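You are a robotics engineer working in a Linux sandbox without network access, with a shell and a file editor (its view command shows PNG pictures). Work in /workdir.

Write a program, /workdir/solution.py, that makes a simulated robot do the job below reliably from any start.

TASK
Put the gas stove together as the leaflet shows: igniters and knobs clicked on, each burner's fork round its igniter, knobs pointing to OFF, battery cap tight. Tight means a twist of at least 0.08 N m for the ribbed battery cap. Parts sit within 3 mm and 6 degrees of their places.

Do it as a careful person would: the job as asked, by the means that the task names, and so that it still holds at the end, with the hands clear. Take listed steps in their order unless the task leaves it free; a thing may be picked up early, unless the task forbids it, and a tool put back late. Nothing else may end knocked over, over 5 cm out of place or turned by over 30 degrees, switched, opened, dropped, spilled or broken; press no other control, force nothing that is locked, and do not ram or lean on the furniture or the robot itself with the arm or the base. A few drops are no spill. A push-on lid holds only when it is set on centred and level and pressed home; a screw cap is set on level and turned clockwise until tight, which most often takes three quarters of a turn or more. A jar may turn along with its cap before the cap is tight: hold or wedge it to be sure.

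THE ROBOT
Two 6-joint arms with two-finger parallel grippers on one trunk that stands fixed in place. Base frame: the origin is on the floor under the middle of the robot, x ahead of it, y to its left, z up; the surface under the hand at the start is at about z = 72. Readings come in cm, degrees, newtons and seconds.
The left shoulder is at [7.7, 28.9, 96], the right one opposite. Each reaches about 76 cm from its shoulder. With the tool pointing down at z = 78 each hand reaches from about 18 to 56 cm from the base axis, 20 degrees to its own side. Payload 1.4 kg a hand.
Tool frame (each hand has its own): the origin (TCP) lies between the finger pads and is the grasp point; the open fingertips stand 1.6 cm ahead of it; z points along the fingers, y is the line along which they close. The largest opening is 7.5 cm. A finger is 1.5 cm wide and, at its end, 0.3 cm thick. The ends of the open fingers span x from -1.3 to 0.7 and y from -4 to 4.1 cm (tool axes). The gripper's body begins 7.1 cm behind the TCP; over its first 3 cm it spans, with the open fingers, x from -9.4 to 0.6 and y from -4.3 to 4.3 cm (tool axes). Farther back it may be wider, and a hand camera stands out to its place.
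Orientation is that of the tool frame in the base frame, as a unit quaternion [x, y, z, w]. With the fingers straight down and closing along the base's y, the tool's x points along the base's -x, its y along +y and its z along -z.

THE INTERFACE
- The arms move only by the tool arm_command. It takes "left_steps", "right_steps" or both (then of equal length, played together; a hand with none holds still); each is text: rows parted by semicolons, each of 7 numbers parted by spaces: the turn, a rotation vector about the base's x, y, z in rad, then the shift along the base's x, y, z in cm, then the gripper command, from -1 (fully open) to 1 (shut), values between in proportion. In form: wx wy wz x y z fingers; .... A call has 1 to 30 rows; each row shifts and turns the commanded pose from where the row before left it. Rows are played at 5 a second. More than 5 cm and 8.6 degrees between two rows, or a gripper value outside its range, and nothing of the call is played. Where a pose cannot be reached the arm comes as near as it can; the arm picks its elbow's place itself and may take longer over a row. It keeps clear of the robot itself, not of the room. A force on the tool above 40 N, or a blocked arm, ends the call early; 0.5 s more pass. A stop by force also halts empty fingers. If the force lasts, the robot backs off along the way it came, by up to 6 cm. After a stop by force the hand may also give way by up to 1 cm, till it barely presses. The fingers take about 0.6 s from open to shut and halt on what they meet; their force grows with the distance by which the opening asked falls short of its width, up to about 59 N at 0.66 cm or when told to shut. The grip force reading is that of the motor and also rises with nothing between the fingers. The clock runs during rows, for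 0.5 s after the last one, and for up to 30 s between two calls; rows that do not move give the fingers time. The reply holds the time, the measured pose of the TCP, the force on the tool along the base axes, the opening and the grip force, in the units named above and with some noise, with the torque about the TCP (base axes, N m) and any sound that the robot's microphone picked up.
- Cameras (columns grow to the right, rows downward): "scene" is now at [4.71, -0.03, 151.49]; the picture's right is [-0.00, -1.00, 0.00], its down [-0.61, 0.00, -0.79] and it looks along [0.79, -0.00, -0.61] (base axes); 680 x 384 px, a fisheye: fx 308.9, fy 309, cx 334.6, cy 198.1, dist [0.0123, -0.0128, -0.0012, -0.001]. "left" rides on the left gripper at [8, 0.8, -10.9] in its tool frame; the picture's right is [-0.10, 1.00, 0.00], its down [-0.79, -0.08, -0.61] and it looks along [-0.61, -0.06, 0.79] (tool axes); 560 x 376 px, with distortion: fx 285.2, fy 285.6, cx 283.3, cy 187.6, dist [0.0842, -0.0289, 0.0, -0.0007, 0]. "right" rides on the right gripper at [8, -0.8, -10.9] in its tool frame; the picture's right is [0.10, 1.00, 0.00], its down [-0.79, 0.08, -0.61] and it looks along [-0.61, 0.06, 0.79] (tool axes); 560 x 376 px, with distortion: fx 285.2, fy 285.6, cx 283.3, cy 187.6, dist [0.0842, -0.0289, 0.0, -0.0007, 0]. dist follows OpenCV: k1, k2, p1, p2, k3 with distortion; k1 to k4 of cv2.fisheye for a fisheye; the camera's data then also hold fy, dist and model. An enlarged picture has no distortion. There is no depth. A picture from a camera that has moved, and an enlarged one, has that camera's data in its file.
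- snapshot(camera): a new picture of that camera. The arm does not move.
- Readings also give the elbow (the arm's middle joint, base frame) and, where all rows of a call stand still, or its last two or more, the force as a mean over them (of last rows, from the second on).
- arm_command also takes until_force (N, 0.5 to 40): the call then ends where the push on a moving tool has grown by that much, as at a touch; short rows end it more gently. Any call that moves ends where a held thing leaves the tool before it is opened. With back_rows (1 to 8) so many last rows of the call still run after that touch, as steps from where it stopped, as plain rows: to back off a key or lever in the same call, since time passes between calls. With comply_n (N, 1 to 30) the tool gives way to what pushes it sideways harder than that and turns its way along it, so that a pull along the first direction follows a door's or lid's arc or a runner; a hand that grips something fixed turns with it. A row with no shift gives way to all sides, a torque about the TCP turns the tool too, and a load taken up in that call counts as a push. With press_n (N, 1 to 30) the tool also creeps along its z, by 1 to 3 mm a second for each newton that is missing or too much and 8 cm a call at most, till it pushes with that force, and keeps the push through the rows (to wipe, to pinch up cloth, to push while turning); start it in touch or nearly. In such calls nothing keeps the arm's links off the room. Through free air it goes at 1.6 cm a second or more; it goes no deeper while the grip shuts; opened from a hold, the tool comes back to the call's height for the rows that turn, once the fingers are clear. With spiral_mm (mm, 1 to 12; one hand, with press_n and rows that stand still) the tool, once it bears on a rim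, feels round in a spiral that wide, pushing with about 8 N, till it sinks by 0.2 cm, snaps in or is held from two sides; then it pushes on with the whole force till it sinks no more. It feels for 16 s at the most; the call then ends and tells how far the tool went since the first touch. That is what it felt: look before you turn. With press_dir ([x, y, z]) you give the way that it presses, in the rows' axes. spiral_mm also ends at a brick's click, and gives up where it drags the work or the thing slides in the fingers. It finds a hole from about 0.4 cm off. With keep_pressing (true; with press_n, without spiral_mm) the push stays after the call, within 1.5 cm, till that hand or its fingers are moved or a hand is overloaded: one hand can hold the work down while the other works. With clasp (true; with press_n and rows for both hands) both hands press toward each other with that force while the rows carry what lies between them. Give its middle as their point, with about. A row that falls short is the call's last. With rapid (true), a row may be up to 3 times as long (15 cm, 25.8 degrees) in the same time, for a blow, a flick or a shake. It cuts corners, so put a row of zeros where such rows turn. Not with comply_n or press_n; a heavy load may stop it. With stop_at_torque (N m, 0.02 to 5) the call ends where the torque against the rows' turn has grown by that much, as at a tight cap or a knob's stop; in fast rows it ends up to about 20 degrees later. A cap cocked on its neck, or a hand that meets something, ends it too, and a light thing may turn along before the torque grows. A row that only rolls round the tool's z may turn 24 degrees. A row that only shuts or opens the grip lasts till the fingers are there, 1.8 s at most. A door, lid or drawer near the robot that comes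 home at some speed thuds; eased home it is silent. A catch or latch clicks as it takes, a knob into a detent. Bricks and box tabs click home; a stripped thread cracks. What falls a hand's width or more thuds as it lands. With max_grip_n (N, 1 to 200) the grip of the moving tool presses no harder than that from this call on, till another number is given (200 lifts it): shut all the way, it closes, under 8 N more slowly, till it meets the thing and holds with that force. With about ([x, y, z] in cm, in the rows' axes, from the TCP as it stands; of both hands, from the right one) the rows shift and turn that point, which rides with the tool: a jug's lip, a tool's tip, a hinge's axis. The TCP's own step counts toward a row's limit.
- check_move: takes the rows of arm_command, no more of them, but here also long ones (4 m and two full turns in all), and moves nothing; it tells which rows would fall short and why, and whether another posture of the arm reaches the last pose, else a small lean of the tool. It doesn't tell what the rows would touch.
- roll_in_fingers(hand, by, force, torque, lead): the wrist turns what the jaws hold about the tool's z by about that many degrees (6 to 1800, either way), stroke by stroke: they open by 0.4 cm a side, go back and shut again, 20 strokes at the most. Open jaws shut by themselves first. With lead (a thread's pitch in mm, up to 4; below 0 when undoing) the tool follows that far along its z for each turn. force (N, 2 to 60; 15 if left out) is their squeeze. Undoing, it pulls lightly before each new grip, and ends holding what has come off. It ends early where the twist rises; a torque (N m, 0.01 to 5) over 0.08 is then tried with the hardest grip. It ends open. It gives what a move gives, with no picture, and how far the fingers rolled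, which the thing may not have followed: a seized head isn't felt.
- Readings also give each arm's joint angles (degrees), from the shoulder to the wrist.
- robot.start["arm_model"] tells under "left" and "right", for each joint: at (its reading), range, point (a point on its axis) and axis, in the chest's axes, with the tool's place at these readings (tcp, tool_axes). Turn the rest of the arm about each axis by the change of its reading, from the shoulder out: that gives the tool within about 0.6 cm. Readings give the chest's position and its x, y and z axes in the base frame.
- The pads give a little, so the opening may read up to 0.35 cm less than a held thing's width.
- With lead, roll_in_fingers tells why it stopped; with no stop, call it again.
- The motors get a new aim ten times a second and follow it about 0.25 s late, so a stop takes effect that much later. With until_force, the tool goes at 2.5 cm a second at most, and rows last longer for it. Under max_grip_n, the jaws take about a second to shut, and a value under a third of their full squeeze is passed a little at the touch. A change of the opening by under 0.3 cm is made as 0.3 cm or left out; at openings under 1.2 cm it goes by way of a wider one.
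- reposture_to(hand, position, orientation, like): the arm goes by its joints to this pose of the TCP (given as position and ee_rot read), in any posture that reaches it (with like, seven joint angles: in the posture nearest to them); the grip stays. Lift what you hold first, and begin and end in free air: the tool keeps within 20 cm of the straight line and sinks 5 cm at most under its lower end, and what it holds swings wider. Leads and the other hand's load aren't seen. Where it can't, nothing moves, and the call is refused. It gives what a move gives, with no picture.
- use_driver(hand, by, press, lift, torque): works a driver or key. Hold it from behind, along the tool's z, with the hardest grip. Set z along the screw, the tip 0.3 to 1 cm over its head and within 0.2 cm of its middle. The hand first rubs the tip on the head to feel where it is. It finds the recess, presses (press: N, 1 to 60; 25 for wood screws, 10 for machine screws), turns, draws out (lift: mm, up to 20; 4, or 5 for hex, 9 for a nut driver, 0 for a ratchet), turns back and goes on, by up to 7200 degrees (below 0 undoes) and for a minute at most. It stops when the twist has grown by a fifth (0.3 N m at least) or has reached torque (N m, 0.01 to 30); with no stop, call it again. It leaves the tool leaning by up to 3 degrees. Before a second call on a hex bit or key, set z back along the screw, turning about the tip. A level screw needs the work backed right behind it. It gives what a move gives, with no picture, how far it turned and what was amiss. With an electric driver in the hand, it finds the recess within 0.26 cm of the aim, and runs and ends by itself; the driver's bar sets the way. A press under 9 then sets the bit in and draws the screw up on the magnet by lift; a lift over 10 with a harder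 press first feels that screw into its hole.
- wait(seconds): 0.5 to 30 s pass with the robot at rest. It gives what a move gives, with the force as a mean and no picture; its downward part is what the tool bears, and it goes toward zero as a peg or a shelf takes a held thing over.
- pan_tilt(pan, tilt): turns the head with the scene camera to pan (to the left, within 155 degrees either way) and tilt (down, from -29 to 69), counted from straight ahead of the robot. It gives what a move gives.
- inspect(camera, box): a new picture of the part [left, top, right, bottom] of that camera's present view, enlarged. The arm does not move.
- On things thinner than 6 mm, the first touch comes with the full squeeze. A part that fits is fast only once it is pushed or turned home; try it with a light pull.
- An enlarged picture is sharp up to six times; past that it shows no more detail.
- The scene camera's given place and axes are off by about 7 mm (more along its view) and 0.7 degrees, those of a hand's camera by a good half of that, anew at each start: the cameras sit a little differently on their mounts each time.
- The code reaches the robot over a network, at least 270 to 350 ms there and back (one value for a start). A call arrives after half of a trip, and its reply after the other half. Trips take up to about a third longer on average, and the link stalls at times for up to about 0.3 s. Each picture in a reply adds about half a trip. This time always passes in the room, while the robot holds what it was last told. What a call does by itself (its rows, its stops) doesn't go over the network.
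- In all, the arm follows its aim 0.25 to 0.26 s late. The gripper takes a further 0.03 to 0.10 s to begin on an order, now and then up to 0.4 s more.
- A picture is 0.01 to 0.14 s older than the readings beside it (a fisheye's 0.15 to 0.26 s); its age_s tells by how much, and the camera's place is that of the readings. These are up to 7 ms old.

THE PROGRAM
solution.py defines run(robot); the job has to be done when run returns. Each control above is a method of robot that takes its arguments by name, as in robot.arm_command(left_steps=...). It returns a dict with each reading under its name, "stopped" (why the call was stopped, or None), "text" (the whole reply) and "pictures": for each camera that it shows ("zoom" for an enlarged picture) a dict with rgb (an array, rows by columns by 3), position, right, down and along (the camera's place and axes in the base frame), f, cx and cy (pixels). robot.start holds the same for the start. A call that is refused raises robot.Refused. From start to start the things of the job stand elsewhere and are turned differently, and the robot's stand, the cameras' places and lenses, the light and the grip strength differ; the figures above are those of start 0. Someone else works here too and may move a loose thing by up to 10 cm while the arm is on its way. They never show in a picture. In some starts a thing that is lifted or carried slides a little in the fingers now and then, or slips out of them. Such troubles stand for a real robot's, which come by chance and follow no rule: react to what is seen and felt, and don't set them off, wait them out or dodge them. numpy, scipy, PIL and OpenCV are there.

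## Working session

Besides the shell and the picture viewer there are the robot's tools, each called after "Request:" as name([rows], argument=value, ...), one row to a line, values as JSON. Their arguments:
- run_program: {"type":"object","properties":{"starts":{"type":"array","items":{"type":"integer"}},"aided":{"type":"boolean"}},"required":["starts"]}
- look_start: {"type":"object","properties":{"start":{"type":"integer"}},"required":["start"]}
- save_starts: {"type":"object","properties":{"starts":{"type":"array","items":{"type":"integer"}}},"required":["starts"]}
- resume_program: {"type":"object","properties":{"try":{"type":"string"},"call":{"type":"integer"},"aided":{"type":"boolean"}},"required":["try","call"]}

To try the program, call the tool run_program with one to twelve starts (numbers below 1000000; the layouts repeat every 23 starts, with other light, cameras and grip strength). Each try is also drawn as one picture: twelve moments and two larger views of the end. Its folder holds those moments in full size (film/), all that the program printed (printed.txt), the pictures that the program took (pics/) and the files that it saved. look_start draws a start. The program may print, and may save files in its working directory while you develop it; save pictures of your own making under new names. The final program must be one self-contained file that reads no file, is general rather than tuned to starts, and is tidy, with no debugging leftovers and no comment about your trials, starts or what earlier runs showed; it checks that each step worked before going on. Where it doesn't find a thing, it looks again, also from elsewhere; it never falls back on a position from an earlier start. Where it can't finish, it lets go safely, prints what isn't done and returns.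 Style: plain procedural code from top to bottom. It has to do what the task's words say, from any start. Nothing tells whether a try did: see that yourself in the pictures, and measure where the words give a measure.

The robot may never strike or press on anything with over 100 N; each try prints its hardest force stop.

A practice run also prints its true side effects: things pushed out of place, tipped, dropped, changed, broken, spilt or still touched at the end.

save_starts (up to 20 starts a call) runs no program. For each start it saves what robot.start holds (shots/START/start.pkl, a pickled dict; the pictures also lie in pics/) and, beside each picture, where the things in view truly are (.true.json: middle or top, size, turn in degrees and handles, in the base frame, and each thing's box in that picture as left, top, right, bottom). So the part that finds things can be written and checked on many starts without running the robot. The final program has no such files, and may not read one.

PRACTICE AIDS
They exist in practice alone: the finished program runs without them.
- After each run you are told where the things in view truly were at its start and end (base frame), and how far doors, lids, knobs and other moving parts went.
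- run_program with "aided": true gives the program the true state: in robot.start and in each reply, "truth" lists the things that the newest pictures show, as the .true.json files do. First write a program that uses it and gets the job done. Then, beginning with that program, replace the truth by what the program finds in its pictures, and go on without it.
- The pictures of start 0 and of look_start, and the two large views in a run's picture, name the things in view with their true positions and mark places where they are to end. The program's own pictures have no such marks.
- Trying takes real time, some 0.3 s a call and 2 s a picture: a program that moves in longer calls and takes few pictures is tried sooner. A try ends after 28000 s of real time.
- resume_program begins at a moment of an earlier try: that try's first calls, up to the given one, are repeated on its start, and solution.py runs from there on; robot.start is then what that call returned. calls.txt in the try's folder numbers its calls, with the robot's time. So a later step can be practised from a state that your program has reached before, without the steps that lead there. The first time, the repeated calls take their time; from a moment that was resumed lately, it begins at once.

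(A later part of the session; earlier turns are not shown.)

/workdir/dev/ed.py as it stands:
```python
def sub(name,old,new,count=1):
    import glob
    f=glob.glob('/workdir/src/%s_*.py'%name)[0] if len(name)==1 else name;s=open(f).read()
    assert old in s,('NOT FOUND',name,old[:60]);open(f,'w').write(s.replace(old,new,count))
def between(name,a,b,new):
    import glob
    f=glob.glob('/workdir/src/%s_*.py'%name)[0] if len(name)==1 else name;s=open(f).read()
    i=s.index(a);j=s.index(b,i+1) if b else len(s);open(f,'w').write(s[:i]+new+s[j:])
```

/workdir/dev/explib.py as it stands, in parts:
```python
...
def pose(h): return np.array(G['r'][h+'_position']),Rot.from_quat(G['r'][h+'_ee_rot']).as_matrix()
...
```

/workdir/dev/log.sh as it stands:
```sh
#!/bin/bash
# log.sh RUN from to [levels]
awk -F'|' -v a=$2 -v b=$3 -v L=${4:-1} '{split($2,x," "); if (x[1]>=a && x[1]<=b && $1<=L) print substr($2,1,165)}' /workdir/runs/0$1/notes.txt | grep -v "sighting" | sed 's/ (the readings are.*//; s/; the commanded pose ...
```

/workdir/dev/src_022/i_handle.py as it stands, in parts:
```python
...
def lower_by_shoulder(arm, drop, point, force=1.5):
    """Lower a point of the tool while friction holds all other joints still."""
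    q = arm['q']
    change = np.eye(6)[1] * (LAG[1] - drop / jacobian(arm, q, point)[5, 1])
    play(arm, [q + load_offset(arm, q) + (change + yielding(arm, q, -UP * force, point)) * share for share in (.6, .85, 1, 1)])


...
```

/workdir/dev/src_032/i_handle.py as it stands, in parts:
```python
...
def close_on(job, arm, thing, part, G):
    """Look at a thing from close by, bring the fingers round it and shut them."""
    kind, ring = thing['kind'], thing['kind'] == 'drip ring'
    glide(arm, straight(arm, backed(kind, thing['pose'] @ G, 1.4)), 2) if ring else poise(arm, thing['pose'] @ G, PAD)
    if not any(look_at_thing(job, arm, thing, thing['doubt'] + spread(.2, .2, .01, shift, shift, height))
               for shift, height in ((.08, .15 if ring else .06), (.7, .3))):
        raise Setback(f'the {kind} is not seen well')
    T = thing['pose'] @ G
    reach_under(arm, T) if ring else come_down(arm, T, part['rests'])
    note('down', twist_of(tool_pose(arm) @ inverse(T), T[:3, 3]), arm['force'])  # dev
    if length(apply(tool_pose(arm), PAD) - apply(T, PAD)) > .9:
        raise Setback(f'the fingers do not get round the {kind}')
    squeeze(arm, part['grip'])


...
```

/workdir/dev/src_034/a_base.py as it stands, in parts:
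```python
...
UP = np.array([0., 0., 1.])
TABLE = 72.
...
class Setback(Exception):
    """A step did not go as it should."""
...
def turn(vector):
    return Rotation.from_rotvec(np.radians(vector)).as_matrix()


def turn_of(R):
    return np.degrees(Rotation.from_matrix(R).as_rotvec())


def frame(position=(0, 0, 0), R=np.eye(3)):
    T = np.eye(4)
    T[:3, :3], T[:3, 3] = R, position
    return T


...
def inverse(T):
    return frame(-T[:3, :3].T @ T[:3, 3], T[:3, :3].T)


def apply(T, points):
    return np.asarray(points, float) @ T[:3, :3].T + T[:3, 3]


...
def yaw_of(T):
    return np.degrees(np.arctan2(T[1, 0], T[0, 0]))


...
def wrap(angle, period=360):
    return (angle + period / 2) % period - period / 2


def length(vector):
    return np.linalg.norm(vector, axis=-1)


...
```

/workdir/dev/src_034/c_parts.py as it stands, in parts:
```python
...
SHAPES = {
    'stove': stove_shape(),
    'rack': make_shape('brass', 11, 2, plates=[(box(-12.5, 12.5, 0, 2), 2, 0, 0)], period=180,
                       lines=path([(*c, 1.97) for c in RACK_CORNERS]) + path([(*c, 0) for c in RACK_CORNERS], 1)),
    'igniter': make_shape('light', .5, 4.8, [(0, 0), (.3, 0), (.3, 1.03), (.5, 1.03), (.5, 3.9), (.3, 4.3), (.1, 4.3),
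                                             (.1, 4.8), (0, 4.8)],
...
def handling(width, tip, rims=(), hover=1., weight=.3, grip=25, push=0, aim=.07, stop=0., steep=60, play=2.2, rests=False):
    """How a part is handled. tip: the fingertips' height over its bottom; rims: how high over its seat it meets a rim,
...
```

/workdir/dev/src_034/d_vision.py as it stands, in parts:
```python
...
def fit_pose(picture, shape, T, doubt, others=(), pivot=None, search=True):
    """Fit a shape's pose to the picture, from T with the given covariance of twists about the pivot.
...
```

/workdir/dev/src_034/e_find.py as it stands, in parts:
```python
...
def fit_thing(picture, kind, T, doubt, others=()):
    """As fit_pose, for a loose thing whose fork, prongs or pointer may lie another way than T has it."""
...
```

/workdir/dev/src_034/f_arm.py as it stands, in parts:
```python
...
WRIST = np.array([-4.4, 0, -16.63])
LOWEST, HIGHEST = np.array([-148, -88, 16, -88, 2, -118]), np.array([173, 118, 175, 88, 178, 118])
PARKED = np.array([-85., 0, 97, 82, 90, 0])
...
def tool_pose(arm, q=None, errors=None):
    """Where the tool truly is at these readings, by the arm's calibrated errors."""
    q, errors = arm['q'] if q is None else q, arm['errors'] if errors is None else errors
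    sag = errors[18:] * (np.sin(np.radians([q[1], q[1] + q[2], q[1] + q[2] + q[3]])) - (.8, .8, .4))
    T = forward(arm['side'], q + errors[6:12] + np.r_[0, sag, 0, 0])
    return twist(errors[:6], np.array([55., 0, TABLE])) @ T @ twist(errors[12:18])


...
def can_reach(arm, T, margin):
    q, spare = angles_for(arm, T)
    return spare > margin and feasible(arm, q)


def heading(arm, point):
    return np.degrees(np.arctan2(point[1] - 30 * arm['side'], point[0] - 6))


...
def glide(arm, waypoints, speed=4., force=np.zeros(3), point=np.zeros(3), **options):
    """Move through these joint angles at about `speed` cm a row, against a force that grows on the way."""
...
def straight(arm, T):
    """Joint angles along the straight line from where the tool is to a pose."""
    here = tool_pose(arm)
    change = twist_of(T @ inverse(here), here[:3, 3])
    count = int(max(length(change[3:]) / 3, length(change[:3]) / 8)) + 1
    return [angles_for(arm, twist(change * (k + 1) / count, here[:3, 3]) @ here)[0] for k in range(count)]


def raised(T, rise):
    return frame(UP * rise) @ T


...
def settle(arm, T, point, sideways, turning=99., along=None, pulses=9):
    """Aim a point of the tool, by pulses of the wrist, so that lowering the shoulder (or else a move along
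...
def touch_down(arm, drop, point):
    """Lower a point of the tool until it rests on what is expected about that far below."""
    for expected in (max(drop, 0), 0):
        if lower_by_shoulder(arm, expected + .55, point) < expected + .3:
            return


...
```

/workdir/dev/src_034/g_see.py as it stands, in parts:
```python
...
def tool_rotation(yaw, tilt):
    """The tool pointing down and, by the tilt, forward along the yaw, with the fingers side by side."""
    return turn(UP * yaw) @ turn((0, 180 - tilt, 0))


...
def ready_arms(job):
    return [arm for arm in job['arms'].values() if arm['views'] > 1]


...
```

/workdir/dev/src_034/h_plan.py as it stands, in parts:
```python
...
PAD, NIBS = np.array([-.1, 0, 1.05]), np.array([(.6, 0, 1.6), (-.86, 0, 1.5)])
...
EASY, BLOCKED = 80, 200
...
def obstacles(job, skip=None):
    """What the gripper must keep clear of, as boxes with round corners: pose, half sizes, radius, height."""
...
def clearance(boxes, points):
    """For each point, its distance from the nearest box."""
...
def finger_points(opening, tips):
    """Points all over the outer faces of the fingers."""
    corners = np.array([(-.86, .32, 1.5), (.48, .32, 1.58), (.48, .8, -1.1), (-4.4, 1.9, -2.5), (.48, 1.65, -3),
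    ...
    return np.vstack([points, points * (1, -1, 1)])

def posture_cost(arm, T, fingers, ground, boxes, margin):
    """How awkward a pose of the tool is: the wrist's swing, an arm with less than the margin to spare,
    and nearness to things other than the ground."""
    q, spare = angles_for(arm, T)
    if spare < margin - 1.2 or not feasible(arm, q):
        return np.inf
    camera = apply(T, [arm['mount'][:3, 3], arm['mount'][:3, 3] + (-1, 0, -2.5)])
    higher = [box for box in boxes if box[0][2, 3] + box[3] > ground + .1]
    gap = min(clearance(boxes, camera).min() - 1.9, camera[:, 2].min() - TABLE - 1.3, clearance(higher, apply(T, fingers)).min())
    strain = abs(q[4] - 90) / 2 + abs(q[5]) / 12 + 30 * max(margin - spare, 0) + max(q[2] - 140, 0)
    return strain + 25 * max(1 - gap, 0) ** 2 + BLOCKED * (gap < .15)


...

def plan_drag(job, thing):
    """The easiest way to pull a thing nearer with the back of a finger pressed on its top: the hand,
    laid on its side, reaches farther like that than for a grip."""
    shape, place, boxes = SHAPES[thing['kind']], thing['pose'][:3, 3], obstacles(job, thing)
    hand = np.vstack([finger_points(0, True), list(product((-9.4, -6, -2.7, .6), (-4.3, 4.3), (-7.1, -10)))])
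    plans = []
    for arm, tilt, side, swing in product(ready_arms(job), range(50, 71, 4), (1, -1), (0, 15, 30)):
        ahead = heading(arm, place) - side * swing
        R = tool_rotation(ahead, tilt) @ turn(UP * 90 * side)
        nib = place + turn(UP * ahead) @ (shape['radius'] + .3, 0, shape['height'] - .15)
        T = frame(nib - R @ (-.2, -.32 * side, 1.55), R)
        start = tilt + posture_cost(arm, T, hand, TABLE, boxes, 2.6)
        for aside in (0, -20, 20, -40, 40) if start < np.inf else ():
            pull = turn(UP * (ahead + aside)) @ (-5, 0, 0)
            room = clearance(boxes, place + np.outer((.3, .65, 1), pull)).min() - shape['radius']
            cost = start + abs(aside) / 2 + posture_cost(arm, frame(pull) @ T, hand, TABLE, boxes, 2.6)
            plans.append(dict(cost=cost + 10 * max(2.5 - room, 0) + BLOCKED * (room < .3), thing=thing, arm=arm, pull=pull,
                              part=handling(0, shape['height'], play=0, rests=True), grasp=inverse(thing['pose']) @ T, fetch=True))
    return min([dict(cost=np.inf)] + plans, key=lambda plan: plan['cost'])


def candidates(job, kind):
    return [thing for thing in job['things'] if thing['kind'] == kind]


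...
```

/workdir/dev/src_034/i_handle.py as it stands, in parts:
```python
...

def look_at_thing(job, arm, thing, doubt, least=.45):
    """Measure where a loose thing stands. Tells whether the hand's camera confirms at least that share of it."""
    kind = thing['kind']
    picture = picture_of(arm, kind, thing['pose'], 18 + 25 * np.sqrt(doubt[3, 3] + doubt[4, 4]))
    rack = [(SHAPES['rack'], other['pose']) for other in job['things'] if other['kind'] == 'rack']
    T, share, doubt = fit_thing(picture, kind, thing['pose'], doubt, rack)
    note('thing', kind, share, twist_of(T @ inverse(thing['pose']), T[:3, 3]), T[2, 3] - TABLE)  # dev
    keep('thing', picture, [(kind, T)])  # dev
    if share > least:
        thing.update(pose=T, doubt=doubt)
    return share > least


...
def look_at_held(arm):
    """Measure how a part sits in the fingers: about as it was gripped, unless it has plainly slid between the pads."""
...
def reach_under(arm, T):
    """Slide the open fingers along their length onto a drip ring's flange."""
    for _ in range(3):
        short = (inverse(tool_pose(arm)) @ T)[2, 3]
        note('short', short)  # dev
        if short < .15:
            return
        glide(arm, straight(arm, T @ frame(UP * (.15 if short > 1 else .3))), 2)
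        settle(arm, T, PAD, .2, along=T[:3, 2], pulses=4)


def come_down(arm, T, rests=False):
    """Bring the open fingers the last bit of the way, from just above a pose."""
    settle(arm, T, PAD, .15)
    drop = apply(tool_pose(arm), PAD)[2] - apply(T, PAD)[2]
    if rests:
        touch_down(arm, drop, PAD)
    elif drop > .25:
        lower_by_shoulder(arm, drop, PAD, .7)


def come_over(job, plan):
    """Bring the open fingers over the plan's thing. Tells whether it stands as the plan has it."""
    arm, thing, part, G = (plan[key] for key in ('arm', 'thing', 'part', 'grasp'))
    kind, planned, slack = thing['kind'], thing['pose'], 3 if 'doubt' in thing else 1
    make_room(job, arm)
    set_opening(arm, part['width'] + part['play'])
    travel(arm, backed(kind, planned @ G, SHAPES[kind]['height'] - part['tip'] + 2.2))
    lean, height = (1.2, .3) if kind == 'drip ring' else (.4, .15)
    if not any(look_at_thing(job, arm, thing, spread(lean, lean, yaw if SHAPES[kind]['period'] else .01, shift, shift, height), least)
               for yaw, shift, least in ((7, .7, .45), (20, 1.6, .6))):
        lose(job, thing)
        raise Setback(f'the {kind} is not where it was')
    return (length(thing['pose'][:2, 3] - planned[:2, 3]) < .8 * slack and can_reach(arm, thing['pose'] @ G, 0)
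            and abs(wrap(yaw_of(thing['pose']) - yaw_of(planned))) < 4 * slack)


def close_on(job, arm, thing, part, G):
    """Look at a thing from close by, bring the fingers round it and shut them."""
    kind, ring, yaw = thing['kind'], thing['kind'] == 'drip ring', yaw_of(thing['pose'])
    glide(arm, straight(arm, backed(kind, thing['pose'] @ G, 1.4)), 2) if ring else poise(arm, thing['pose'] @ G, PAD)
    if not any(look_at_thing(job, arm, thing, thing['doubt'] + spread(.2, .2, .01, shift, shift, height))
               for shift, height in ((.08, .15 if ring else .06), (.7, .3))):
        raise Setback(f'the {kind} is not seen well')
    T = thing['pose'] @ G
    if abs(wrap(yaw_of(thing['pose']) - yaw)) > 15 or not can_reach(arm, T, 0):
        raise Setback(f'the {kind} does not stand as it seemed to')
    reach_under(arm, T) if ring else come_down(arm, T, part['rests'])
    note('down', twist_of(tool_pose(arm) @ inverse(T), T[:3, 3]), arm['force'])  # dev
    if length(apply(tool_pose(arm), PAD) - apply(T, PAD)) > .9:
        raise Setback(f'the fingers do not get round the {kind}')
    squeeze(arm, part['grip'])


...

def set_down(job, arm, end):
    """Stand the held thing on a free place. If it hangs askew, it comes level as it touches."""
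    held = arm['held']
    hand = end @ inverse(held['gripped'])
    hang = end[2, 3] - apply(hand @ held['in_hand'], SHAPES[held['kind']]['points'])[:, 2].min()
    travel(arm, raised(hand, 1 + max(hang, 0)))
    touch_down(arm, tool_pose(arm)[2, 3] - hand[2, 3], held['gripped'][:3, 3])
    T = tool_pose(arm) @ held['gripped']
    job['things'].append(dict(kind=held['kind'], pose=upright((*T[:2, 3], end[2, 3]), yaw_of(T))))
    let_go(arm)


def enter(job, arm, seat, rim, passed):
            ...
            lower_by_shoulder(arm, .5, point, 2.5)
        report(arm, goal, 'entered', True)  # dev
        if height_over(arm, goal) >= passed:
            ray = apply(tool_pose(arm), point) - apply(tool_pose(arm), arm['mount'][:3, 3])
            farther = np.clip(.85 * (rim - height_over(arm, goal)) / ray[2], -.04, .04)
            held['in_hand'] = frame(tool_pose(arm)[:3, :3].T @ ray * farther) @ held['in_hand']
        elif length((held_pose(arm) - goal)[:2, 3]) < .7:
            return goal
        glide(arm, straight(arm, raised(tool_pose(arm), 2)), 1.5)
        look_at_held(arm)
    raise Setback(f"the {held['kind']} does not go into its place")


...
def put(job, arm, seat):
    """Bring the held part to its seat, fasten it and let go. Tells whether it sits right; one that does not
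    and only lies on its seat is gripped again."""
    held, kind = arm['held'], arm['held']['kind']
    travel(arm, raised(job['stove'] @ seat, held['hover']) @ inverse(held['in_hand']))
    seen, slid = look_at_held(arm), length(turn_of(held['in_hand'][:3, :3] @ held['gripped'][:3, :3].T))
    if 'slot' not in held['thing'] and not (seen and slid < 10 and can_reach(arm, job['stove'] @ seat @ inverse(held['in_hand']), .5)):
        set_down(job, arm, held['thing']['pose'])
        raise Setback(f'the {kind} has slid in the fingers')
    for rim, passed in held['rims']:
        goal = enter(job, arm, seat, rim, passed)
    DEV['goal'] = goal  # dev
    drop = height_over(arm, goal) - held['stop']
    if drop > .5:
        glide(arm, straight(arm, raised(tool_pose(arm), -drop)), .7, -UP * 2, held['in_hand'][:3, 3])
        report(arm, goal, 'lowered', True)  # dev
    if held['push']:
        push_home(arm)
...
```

View /tmp/m.png

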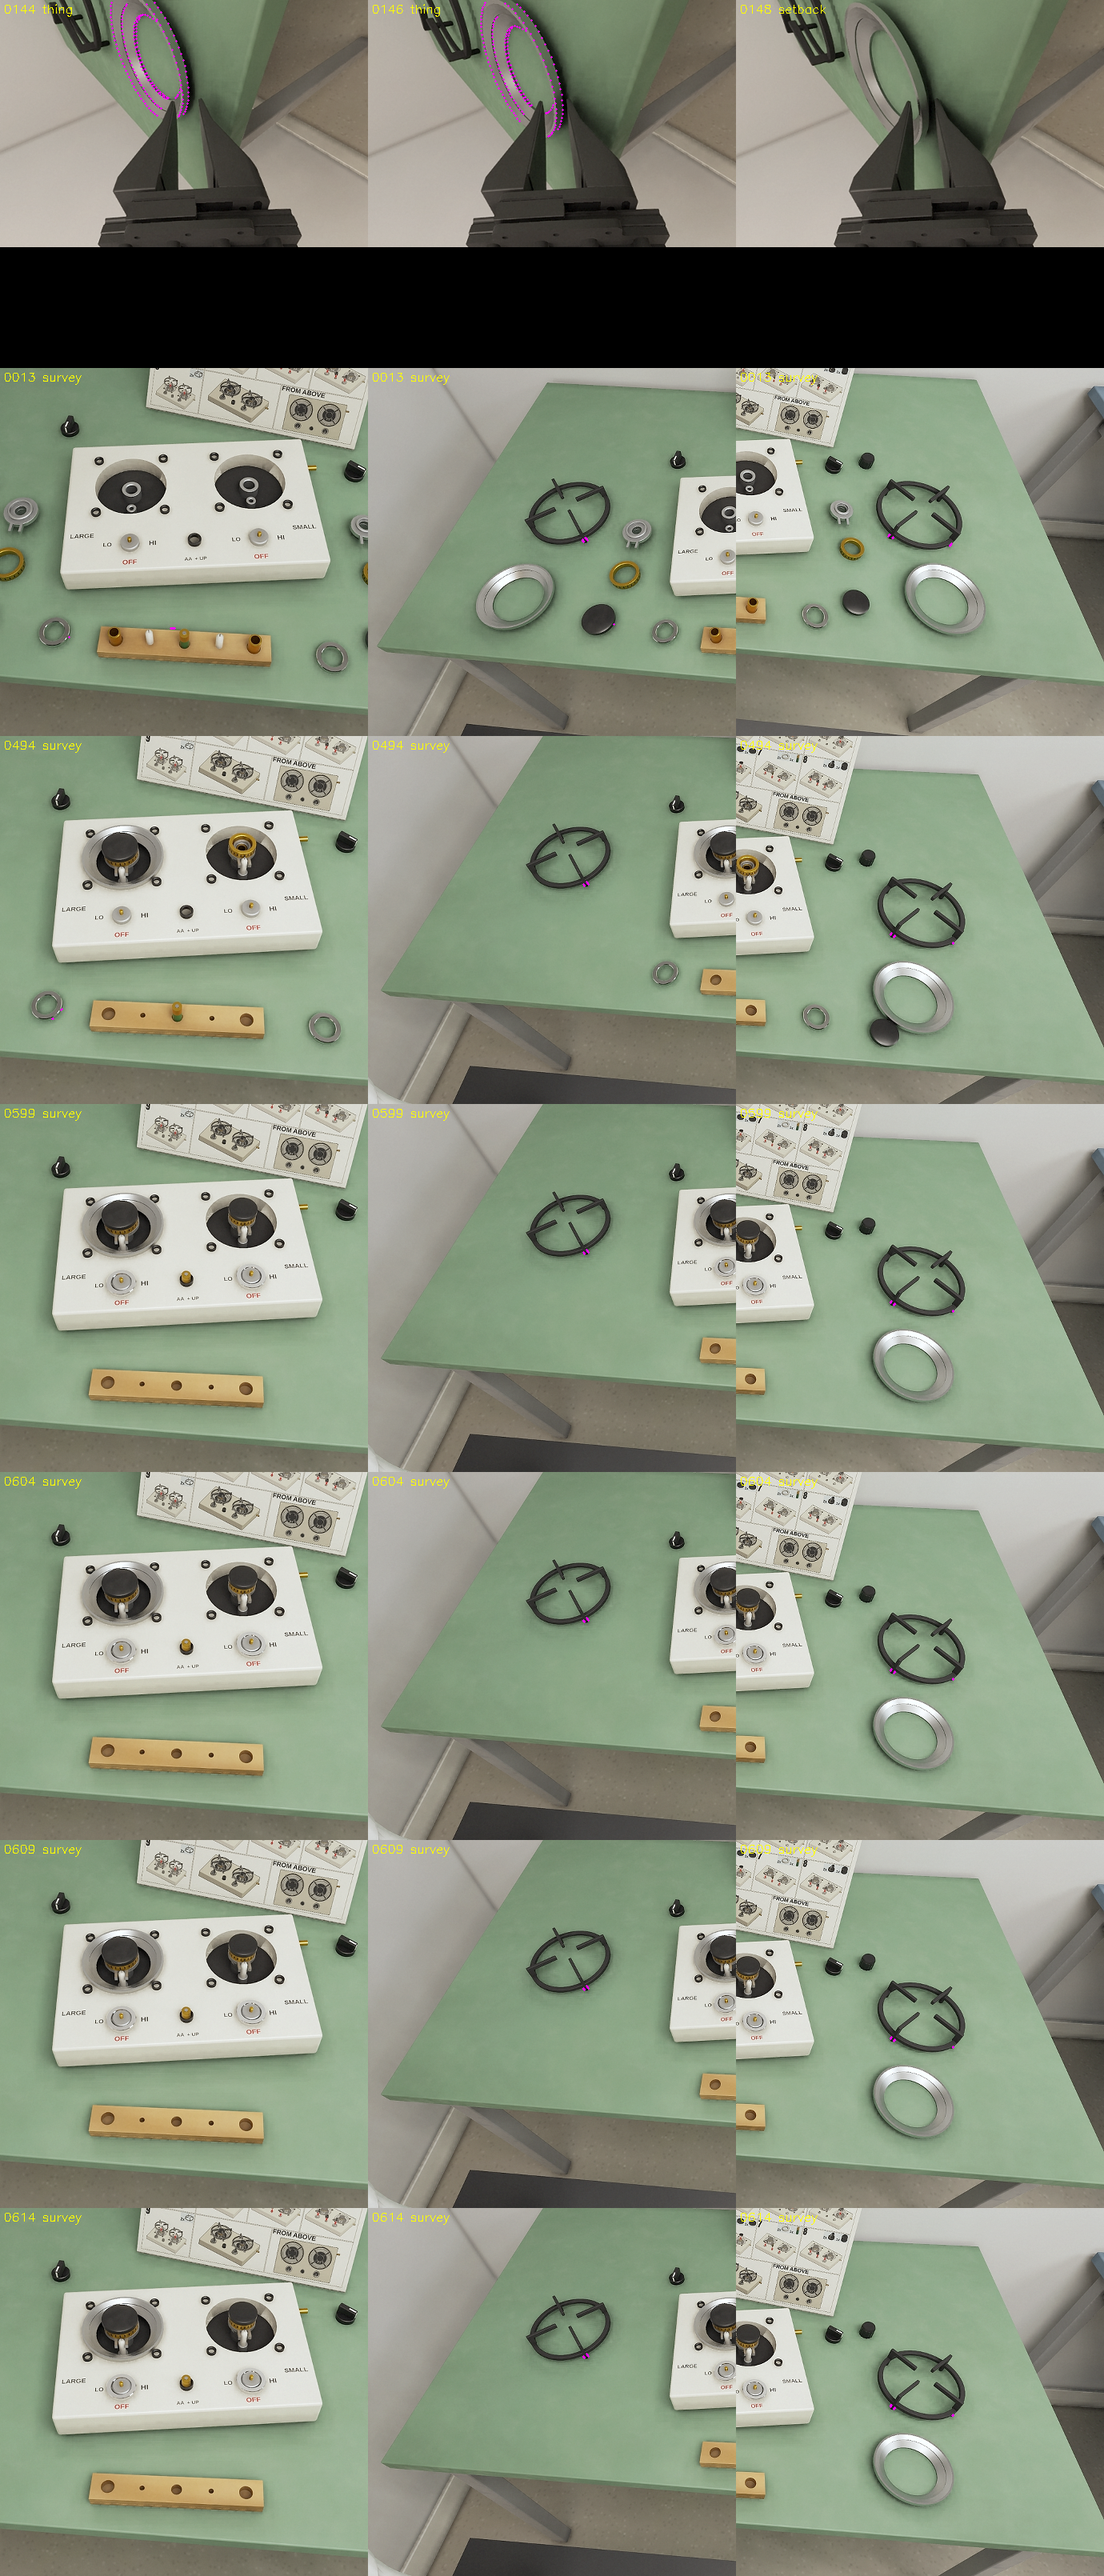

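```bash
cd /workdir/dev; ./log.sh 34_start13 697 745 1 | cut -c1-135 | grep -v " stove " | tail -22; grep -h "STOP" ../runs/034_start13/notes.txt | cut -c1-120; ./log.sh 34_start12 383 389 4 | cut -c1-135;  ./log.sh 34_start12 710 864 1 | cut -c1-135 | grep -v " stove \|regrip" | head -50
```

```text
699 stroke 13 8 0.12 lag [0.2,-0.28,0.65,-0.05,0.1,0.07] [0.04,-0.08,0.08] [-8.,-8.5,2.2] 2.92
702 regrip [0.25,0.02,0.02,-0.07,-0.08,0.15]
705 stroke 14 8 0.12 lag [0.25,-0.54,0.54,-0.08,0.09,0.09] [-0.1,-0.03,0.11] [-7.6,-7.4,1.8] 2.92
709 regrip [0.78,0.03,0.21,-0.05,0.05,0.21]
712 stroke 15 8 0.12 lag [-0.05,-0.29,0.69,-0.05,0.09,0.] [-0.14,-0.04,0.1] [-6.6,-7.,1.] 2.92
717 regrip [0.14,-0.14,0.3,-0.07,-0.,-0.2]
720 stroke 16 8 0.12 lag [0.03,-0.29,0.83,-0.04,0.11,-0.28] [-0.19,0.02,0.13] [-6.4,-6.7,0.3] 2.89
725 regrip [0.33,0.43,0.32,-0.18,-0.08,0.05]
728 STOP stopped in row 5 (right hand): the torque grew by the amount asked
728 turned 20.49 0.12
728 stroke 17 8 0.18 lag [0.19,-0.33,43.68,0.67,-0.26,0.05] [0.15,0.04,-0.21] [-2.6,-1.1,0.3] 2.89
734 regrip [-0.32,0.21,0.05,-0.14,-0.17,-0.36]
737 STOP stopped in row 4 (right hand): the torque grew by the amount asked
737 turned 11.86 0.18
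743 seated battery cap 0.86 [-0.08,0.49,-0.2,-0.02,0.,0.05]
743    truth TRUE-EST z 0.90 tilt 0
743 ==  18 pan support -1 t 2583
743 plan pan support False 68.39 left 35.00
1|728 STOP stopped in row 5 (right hand): the torque grew by the amount asked; the commanded pose is now the measured on
1|737 STOP stopped in row 4 (right hand): the torque grew by the amount asked; the commanded pose is now the measured on
383 held 0.84 [-0.15,-3.47,0.07,0.05,0.,-0.04]
384 glide left 50.99 [0.12,1.45,-0.8,1.,0.8,0.74] [0.01,0.16,-1.26,0.96,0.23,0.08]
385 pulse [-0.16,-0.18,0.] [-0.97,-0.5,-0.17]
386 pulse [0.37,0.,0.] [-2.08,-0.04,-0.01]
387 pulse [1.17,0.,0.] [0.57,-0.06,-0.02]
387 settled 3 off 0.02 dz -3.99 turn [1.16,3.48,0.06]
387    aimed off [1.03,-0.01,4.7] turn [-0.35,-3.65,-0.06] F [-1.,0.,1.] w 4.50 
388 lower 4.74 4.33 2.50 50.42
389 stove 0.83 [0.03,0.38,0.17,0.08,0.13,-0.]
389    entered off [-0.3,0.04,0.33] turn [-0.42,1.24,0.06] F [-4.,1.,5.] w 4.49 
710 seated knob 0.66 [-0.35,0.96,-1.91,0.01,-0.02,0.02]
710    truth 
710 ==  17 battery cap 0 t 2316
710 plan battery cap True 101.94 right 62.00
712 thing battery cap 0.77 [-0.31,-0.33,-0.,-0.02,-0.01,-0.04] -0.08
714 thing battery cap 0.66 [-0.12,-0.25,0.,0.08,0.06,0.04] -0.04
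717 down [0.55,-0.59,0.16,-0.09,-0.15,-0.38] [-2.3,-0.3,4.]
720 dragged [-0.14,-1.05,-0.85,-3.73,2.84,0.12] [8.8,-0.4,-1.2]
722 thing battery cap 0.82 [0.09,-0.01,-0.,0.17,-0.43,0.01] -0.03
722 plan battery cap True 55.90 right 48.00
724 thing battery cap 0.84 [-0.07,0.25,-0.,0.19,-0.86,0.04] 0.00
724 plan battery cap True 55.92 right 48.00
726 thing battery cap 0.80 [-0.17,0.06,-0.,0.02,-0.12,0.01] 0.01
728 thing battery cap 0.89 [0.09,0.11,-0.,0.03,0.2,-0.02] -0.01
729 down [0.16,0.54,0.19,-0.25,-0.06,-0.41] [-8.4,-0.5,2.2]
731 gripped 2.92 [0.09,-0.55,0.12,-0.48,0.05,-0.09] gap -0.41
737 ==  fetched t 2404
737 plan battery cap False 28.63 left 20.00
740 thing battery cap 0.76 [0.33,-0.25,-0.,-0.04,0.03,-0.02] 6.18
742 thing battery cap 0.77 [0.07,-0.12,0.,0.06,0.15,-0.01] 6.17
744 down [0.63,0.2,-0.07,-0.01,-0.01,0.06] [-5.6,2.3,0.8]
746 gripped 2.92 [0.36,-0.49,-0.11,-0.02,-0.02,-0.02] gap -0.02
749 held 0.72 [0.2,0.27,-0.07,0.,0.03,0.]
749 held 0.72 [0.21,0.59,-0.08,-0.,0.03,0.01]
749 held 0.71 [0.17,0.63,-0.17,-0.01,0.03,0.01]
757    aimed off [0.38,-0.02,3.18] turn [-0.45,-0.57,-0.21] F [0.,0.,-1.] w 2.92 
759    entered off [-0.5,-0.12,0.74] turn [-0.47,2.54,-0.34] F [-1.,1.,2.] w 2.92 
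763    aimed off [0.2,-0.03,1.43] turn [-0.42,1.11,-0.28] F [-3.,2.,-2.] w 2.92 
765    entered off [0.01,0.02,0.57] turn [-0.16,2.02,-0.27] F [-2.,1.,5.] w 2.92 
766 stroke 0 8 0.12 lag [0.15,-0.12,0.24,0.15,0.18,-0.03] [0.01,0.06,0.06] [-9.,3.2,-0.1] 2.92
776 stroke 1 15 0.12 lag [0.23,0.28,0.18,0.14,0.15,-0.23] [0.05,0.13,0.09] [-8.8,2.7,-0.1] 2.92
785 stroke 2 15 0.12 lag [-0.03,0.01,-0.03,0.17,0.18,-0.34] [0.06,-0.04,0.07] [-9.3,3.2,-0.2] 2.90
794 stroke 3 15 0.12 lag [0.14,0.,-0.02,0.17,0.12,-0.08] [0.03,0.09,0.07] [-9.6,3.2,0.5] 2.90
803 stroke 4 15 0.12 lag [0.06,-0.08,-0.01,0.17,0.13,-0.16] [0.06,0.12,0.09] [-9.3,2.4,-0.6] 2.90
813 stroke 5 15 0.12 lag [0.32,0.03,0.14,0.17,0.12,-0.13] [0.03,0.05,0.08] [-9.8,2.3,-0.3] 2.89
821 stroke 6 15 0.12 lag [0.07,-0.04,0.23,0.2,-0.01,-0.08] [0.08,0.03,0.09] [0.4,-0.5,2.3] 2.88
830 stroke 7 15 0.12 lag [0.4,-0.37,0.2,0.14,0.26,-0.27] [0.06,0.13,0.05] [-9.3,3.6,0.4] 2.90
838 stroke 8 15 0.12 lag [0.24,-0.25,-0.07,0.16,-0.04,0.1] [0.02,-0.04,0.07] [-9.4,3.4,-0.3] 2.89
848 STOP stopped in row 13 (left hand): the torque grew by the amount asked
848 turned 69.76 0.12
848 stroke 9 15 0.18 lag [0.35,0.66,50.52,-0.21,-0.27,-0.03] [-0.05,-0.07,-0.13] [3.,-1.,1.6] 2.93
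858 STOP stopped in row 4 (left hand): the torque grew by the amount asked
858 turned 7.95 0.18
864 seated battery cap 0.82 [0.71,1.21,-0.37,-0.05,0.02,0.08]
864    truth 
864 ==  18 pan support -1 t 3064
864 plan pan support False 79.68 left 45.00
```

```bash
cd /workdir/dev; cat mklay.py; python - <<'E'
from ed import *
# drag: shorter reach over the thing
between('h','def plan_drag','def candidates','''def plan_drag(job, thing):
    """The easiest way to pull a thing nearer with the back of a finger pressed on its top, as far over it as may be:
    the hand, laid on its side, reaches farther like that than for a grip."""
    shape, place, boxes = SHAPES[thing['kind']], thing['pose'][:3, 3], obstacles(job, thing)
    hand = np.vstack([finger_points(0, True), list(product((-9.4, -6, -2.7, .6), (-4.3, 4.3), (-7.1, -10)))])
    plans = []
    for arm, tilt, side, swing, short in product(ready_arms(job), range(50, 75, 4), (1, -1), (5, 17, 30), (0, .5, 1, 1.4, 1.8, 2.2)):
        ahead = heading(arm, place) - side * swing
        R = tool_rotation(ahead, tilt) @ turn(UP * 90 * side)
        nib = place + turn(UP * ahead) @ (shape['radius'] + .3 - short, 0, shape['height'] - .15 * (not short))
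        T = frame(nib - R @ (-.2, -.32 * side, 1.55), R)
        start = tilt + 12 * short * (2 + short) + posture_cost(arm, T, hand, TABLE, boxes, 2.1)
        for aside in (0, -20, 20, -40, 40) if start < BLOCKED + 100 else ():
            pull = turn(UP * (ahead + aside)) @ (-5, 0, 0)
            room = clearance(boxes, place + np.outer((.3, .65, 1), pull)).min() - shape['radius']
            cost = start + abs(aside) / 2 + posture_cost(arm, frame(pull) @ T, hand, TABLE, boxes, 2.1) + 10 * max(2.5 - room, 0)
            plans.append(dict(cost=cost / 1.3 + BLOCKED * (room < .3), thing=thing, arm=arm, pull=pull, fetch=True,
                              part=handling(0, shape['height'], play=0, rests=True), grasp=inverse(thing['pose']) @ T))
    return min([dict(cost=np.inf)] + plans, key=lambda plan: plan['cost'])


''')
sub('f',"LOWEST, HIGHEST = np.array([-148, -88, 16, -88, 2, -118]), np.array([173, 118, 175, 88, 178, 118])",
        "LOWEST, HIGHEST = np.array([-148, -88, 16, -84, 2, -118]), np.array([173, 118, 175, 84, 178, 118])")
sub('h',"30 * max(margin - spare, 0) + max(q[2] - 140, 0)","30 * max(margin - spare, 0) + max(q[2] - 140, 0) + max(abs(q[3]) - 62, 0)")
between('i','def come_down','def come_over','''def come_down(arm, T, rests=False):
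    """Bring the open fingers the last bit of the way, from just above a pose."""
    settle(arm, T, PAD, .15)
    above = lambda: apply(tool_pose(arm), PAD)[2] - apply(T, PAD)[2]
    if rests:
        touch_down(arm, above(), PAD)
    for least in () if rests else (.25, .35, .35):
        if above() > least:
            lower_by_shoulder(arm, above(), PAD, .7)


''')
sub('i',"glide(arm, straight(arm, T @ frame(UP * (.15 if short > 1 else .3))), 2)","glide(arm, straight(arm, T @ frame(UP * (.15 if short > 1 else .3))), .4)")
sub('i','''def look_at_thing(job, arm, thing, doubt, least=.45):''','''def look_at_thing(job, arm, thing, doubt, least=.45):''')
sub('i','''    T, share, doubt = fit_thing(picture, kind, thing['pose'], doubt, rack)
''','''    if doubt[2, 2] > 25:
        T, share, doubt = fit_thing(picture, kind, thing['pose'], doubt, rack)
    else:
        T, share, doubt = fit_pose(picture, SHAPES[kind], thing['pose'], doubt, rack)
''')
sub('i',"kind, ring, yaw = thing['kind'], thing['kind'] == 'drip ring', yaw_of(thing['pose'])","kind, ring = thing['kind'], thing['kind'] == 'drip ring'")
sub('i','''    if abs(wrap(yaw_of(thing['pose']) - yaw)) > 15 or not can_reach(arm, T, 0):
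        raise Setback(f'the {kind} does not stand as it seemed to')
''','''    if not can_reach(arm, T, 0):
        raise Setback(f'the {kind} stands farther off than it seemed to')
''')
sub('i','''def set_down(job, arm, end):''','''def check_hold(job, arm, seat):
    """Look at the held part, and put it back if it has slid too far to be brought level to its seat."""
    held = arm['held']
    seen, slid = look_at_held(arm), length(turn_of(held['in_hand'][:3, :3] @ held['gripped'][:3, :3].T))
    if 'slot' not in held['thing'] and not (seen and slid < 10 and can_reach(arm, job['stove'] @ seat @ inverse(held['in_hand']), .5)):
        set_down(job, arm, held['thing']['pose'])
        raise Setback(f"the {held['kind']} has slid in the fingers")


def set_down(job, arm, end):''')
between('i',"    seen, slid = look_at_held(arm), length(turn_of(held['in_hand'][:3, :3] @ held['gripped'][:3, :3].T))\n    if 'slot' not in held['thing'] and not (seen and slid < 10 and can_reach(arm, job['stove'] @ seat @ inverse(held['in_hand']), .5)):\n        set_down(job, arm, held['thing']['pose'])\n        raise Setback(f'the {kind}","    for rim, passed in held","    check_hold(job, arm, seat)\n")
sub('i','''        glide(arm, straight(arm, raised(tool_pose(arm), 2)), 1.5)
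        look_at_held(arm)
''','''        glide(arm, straight(arm, raised(tool_pose(arm), 2)), 1.5)
        check_hold(job, arm, seat)
''')
E
grep -n "def put" -A12 ../src/i_handle.py
```

```text
from lib import *
import makers
g=load('a','b','c','d','e');globals().update({k:v for k,v in g.items() if not k.startswith('__')})
g['note']=lambda *a,level=0:0
out={}
for s in (0,1,2,3,4,5,6,7,8,10):
    ps,S,L=makers.survey_pics(s);w=read_picture(rawpic(f'011_start{s}',4));m,T=find_stove(w);T2,q,_=fit_pose(ps[1],SHAPES['stove'],T,spread(.8,.8,3,1.2,1.2,1))
    S=upright([*T2[:2,3],72],yaw_of(T2));E=S@inverse(T2)
    for p in ps:p['pose']=E@p['pose']
    th=find_things(ps,ON_TABLE,table_grid(S[:3,3],70,.45))
    for rack in [t['pose'] for t in th if t['kind']=='rack']: th+=[dict(kind=k,pose=rack@frame((x,0,z))) for k,x,z in IN_RACK]
    out[s]=(S,th);pickle.dump(out,open('layouts.pkl','wb'))
310:def put(job, arm, seat):
311-    """Bring the held part to its seat, fasten it and let go. Tells whether it sits right; one that does not
312-    and only lies on its seat is gripped again."""
313-    held, kind = arm['held'], arm['held']['kind']
314-    travel(arm, raised(job['stove'] @ seat, held['hover']) @ inverse(held['in_hand']))
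315-    check_hold(job, arm, seat)
316-    for rim, passed in held['rims']:
317-        goal = enter(job, arm, seat, rim, passed)
318-    DEV['goal'] = goal  # dev
319-    drop = height_over(arm, goal) - held['stop']
320-    if drop > .5:
321-        glide(arm, straight(arm, raised(tool_pose(arm), -drop)), .7, -UP * 2, held['in_hand'][:3, 3])
322-        report(arm, goal, 'lowered', True)  # dev
```

```bash
cd /workdir; wc -l src/*; ls dev; ls runs | tail -20
```

```text
   74 src/a_base.py
   88 src/b_shape.py
  162 src/c_parts.py
  141 src/d_vision.py
  177 src/e_find.py
  325 src/f_arm.py
  168 src/g_see.py
  179 src/h_plan.py
  340 src/i_handle.py
  112 src/z_run.py
 1766 total
ba.py
body.pkl
build.py
calls.py
crop.py
dry.py
e1.py
e10.py
e2.py
e3.py
e4.py
e5.py
e6.py
e7.py
e8.py
e9.py
ed.py
explib.py
fingfit.py
harness.py
keys.txt
kin.py
kin0.py
layouts.pkl
lib.py
log.sh
makers.py
mk.sh
mklay.py
mont.py
r1.py
r2.py
r3.py
r4.py
r5.py
show.py
src_022
src_023
src_024
src_027
src_032
src_034
stove_ba.py
t1.py
t10.py
t11.py
t12.py
t13.py
t14.py
t15.py
t16.py
t17.py
t18.py
t19.py
t2.py
t20.py
t21.py
t22.py
t23.py
t24.py
t25.py
t26.py
t27.py
t28.py
t29.py
t3.py
t30.py
t31.py
t32.py
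t33.py
t4.py
t5.py
t6.py
t7.py
t7b.py
t8.py
t9.py
vis0.py
024_start7
025_start3
026_start3
027_start10
027_start2
027_start4
027_start5
028_start10
029_start0
030_start10
031_start10
032_start10
032_start2
032_start6
032_start8
033_start6
034_start11
034_start12
034_start13
034_start9
```

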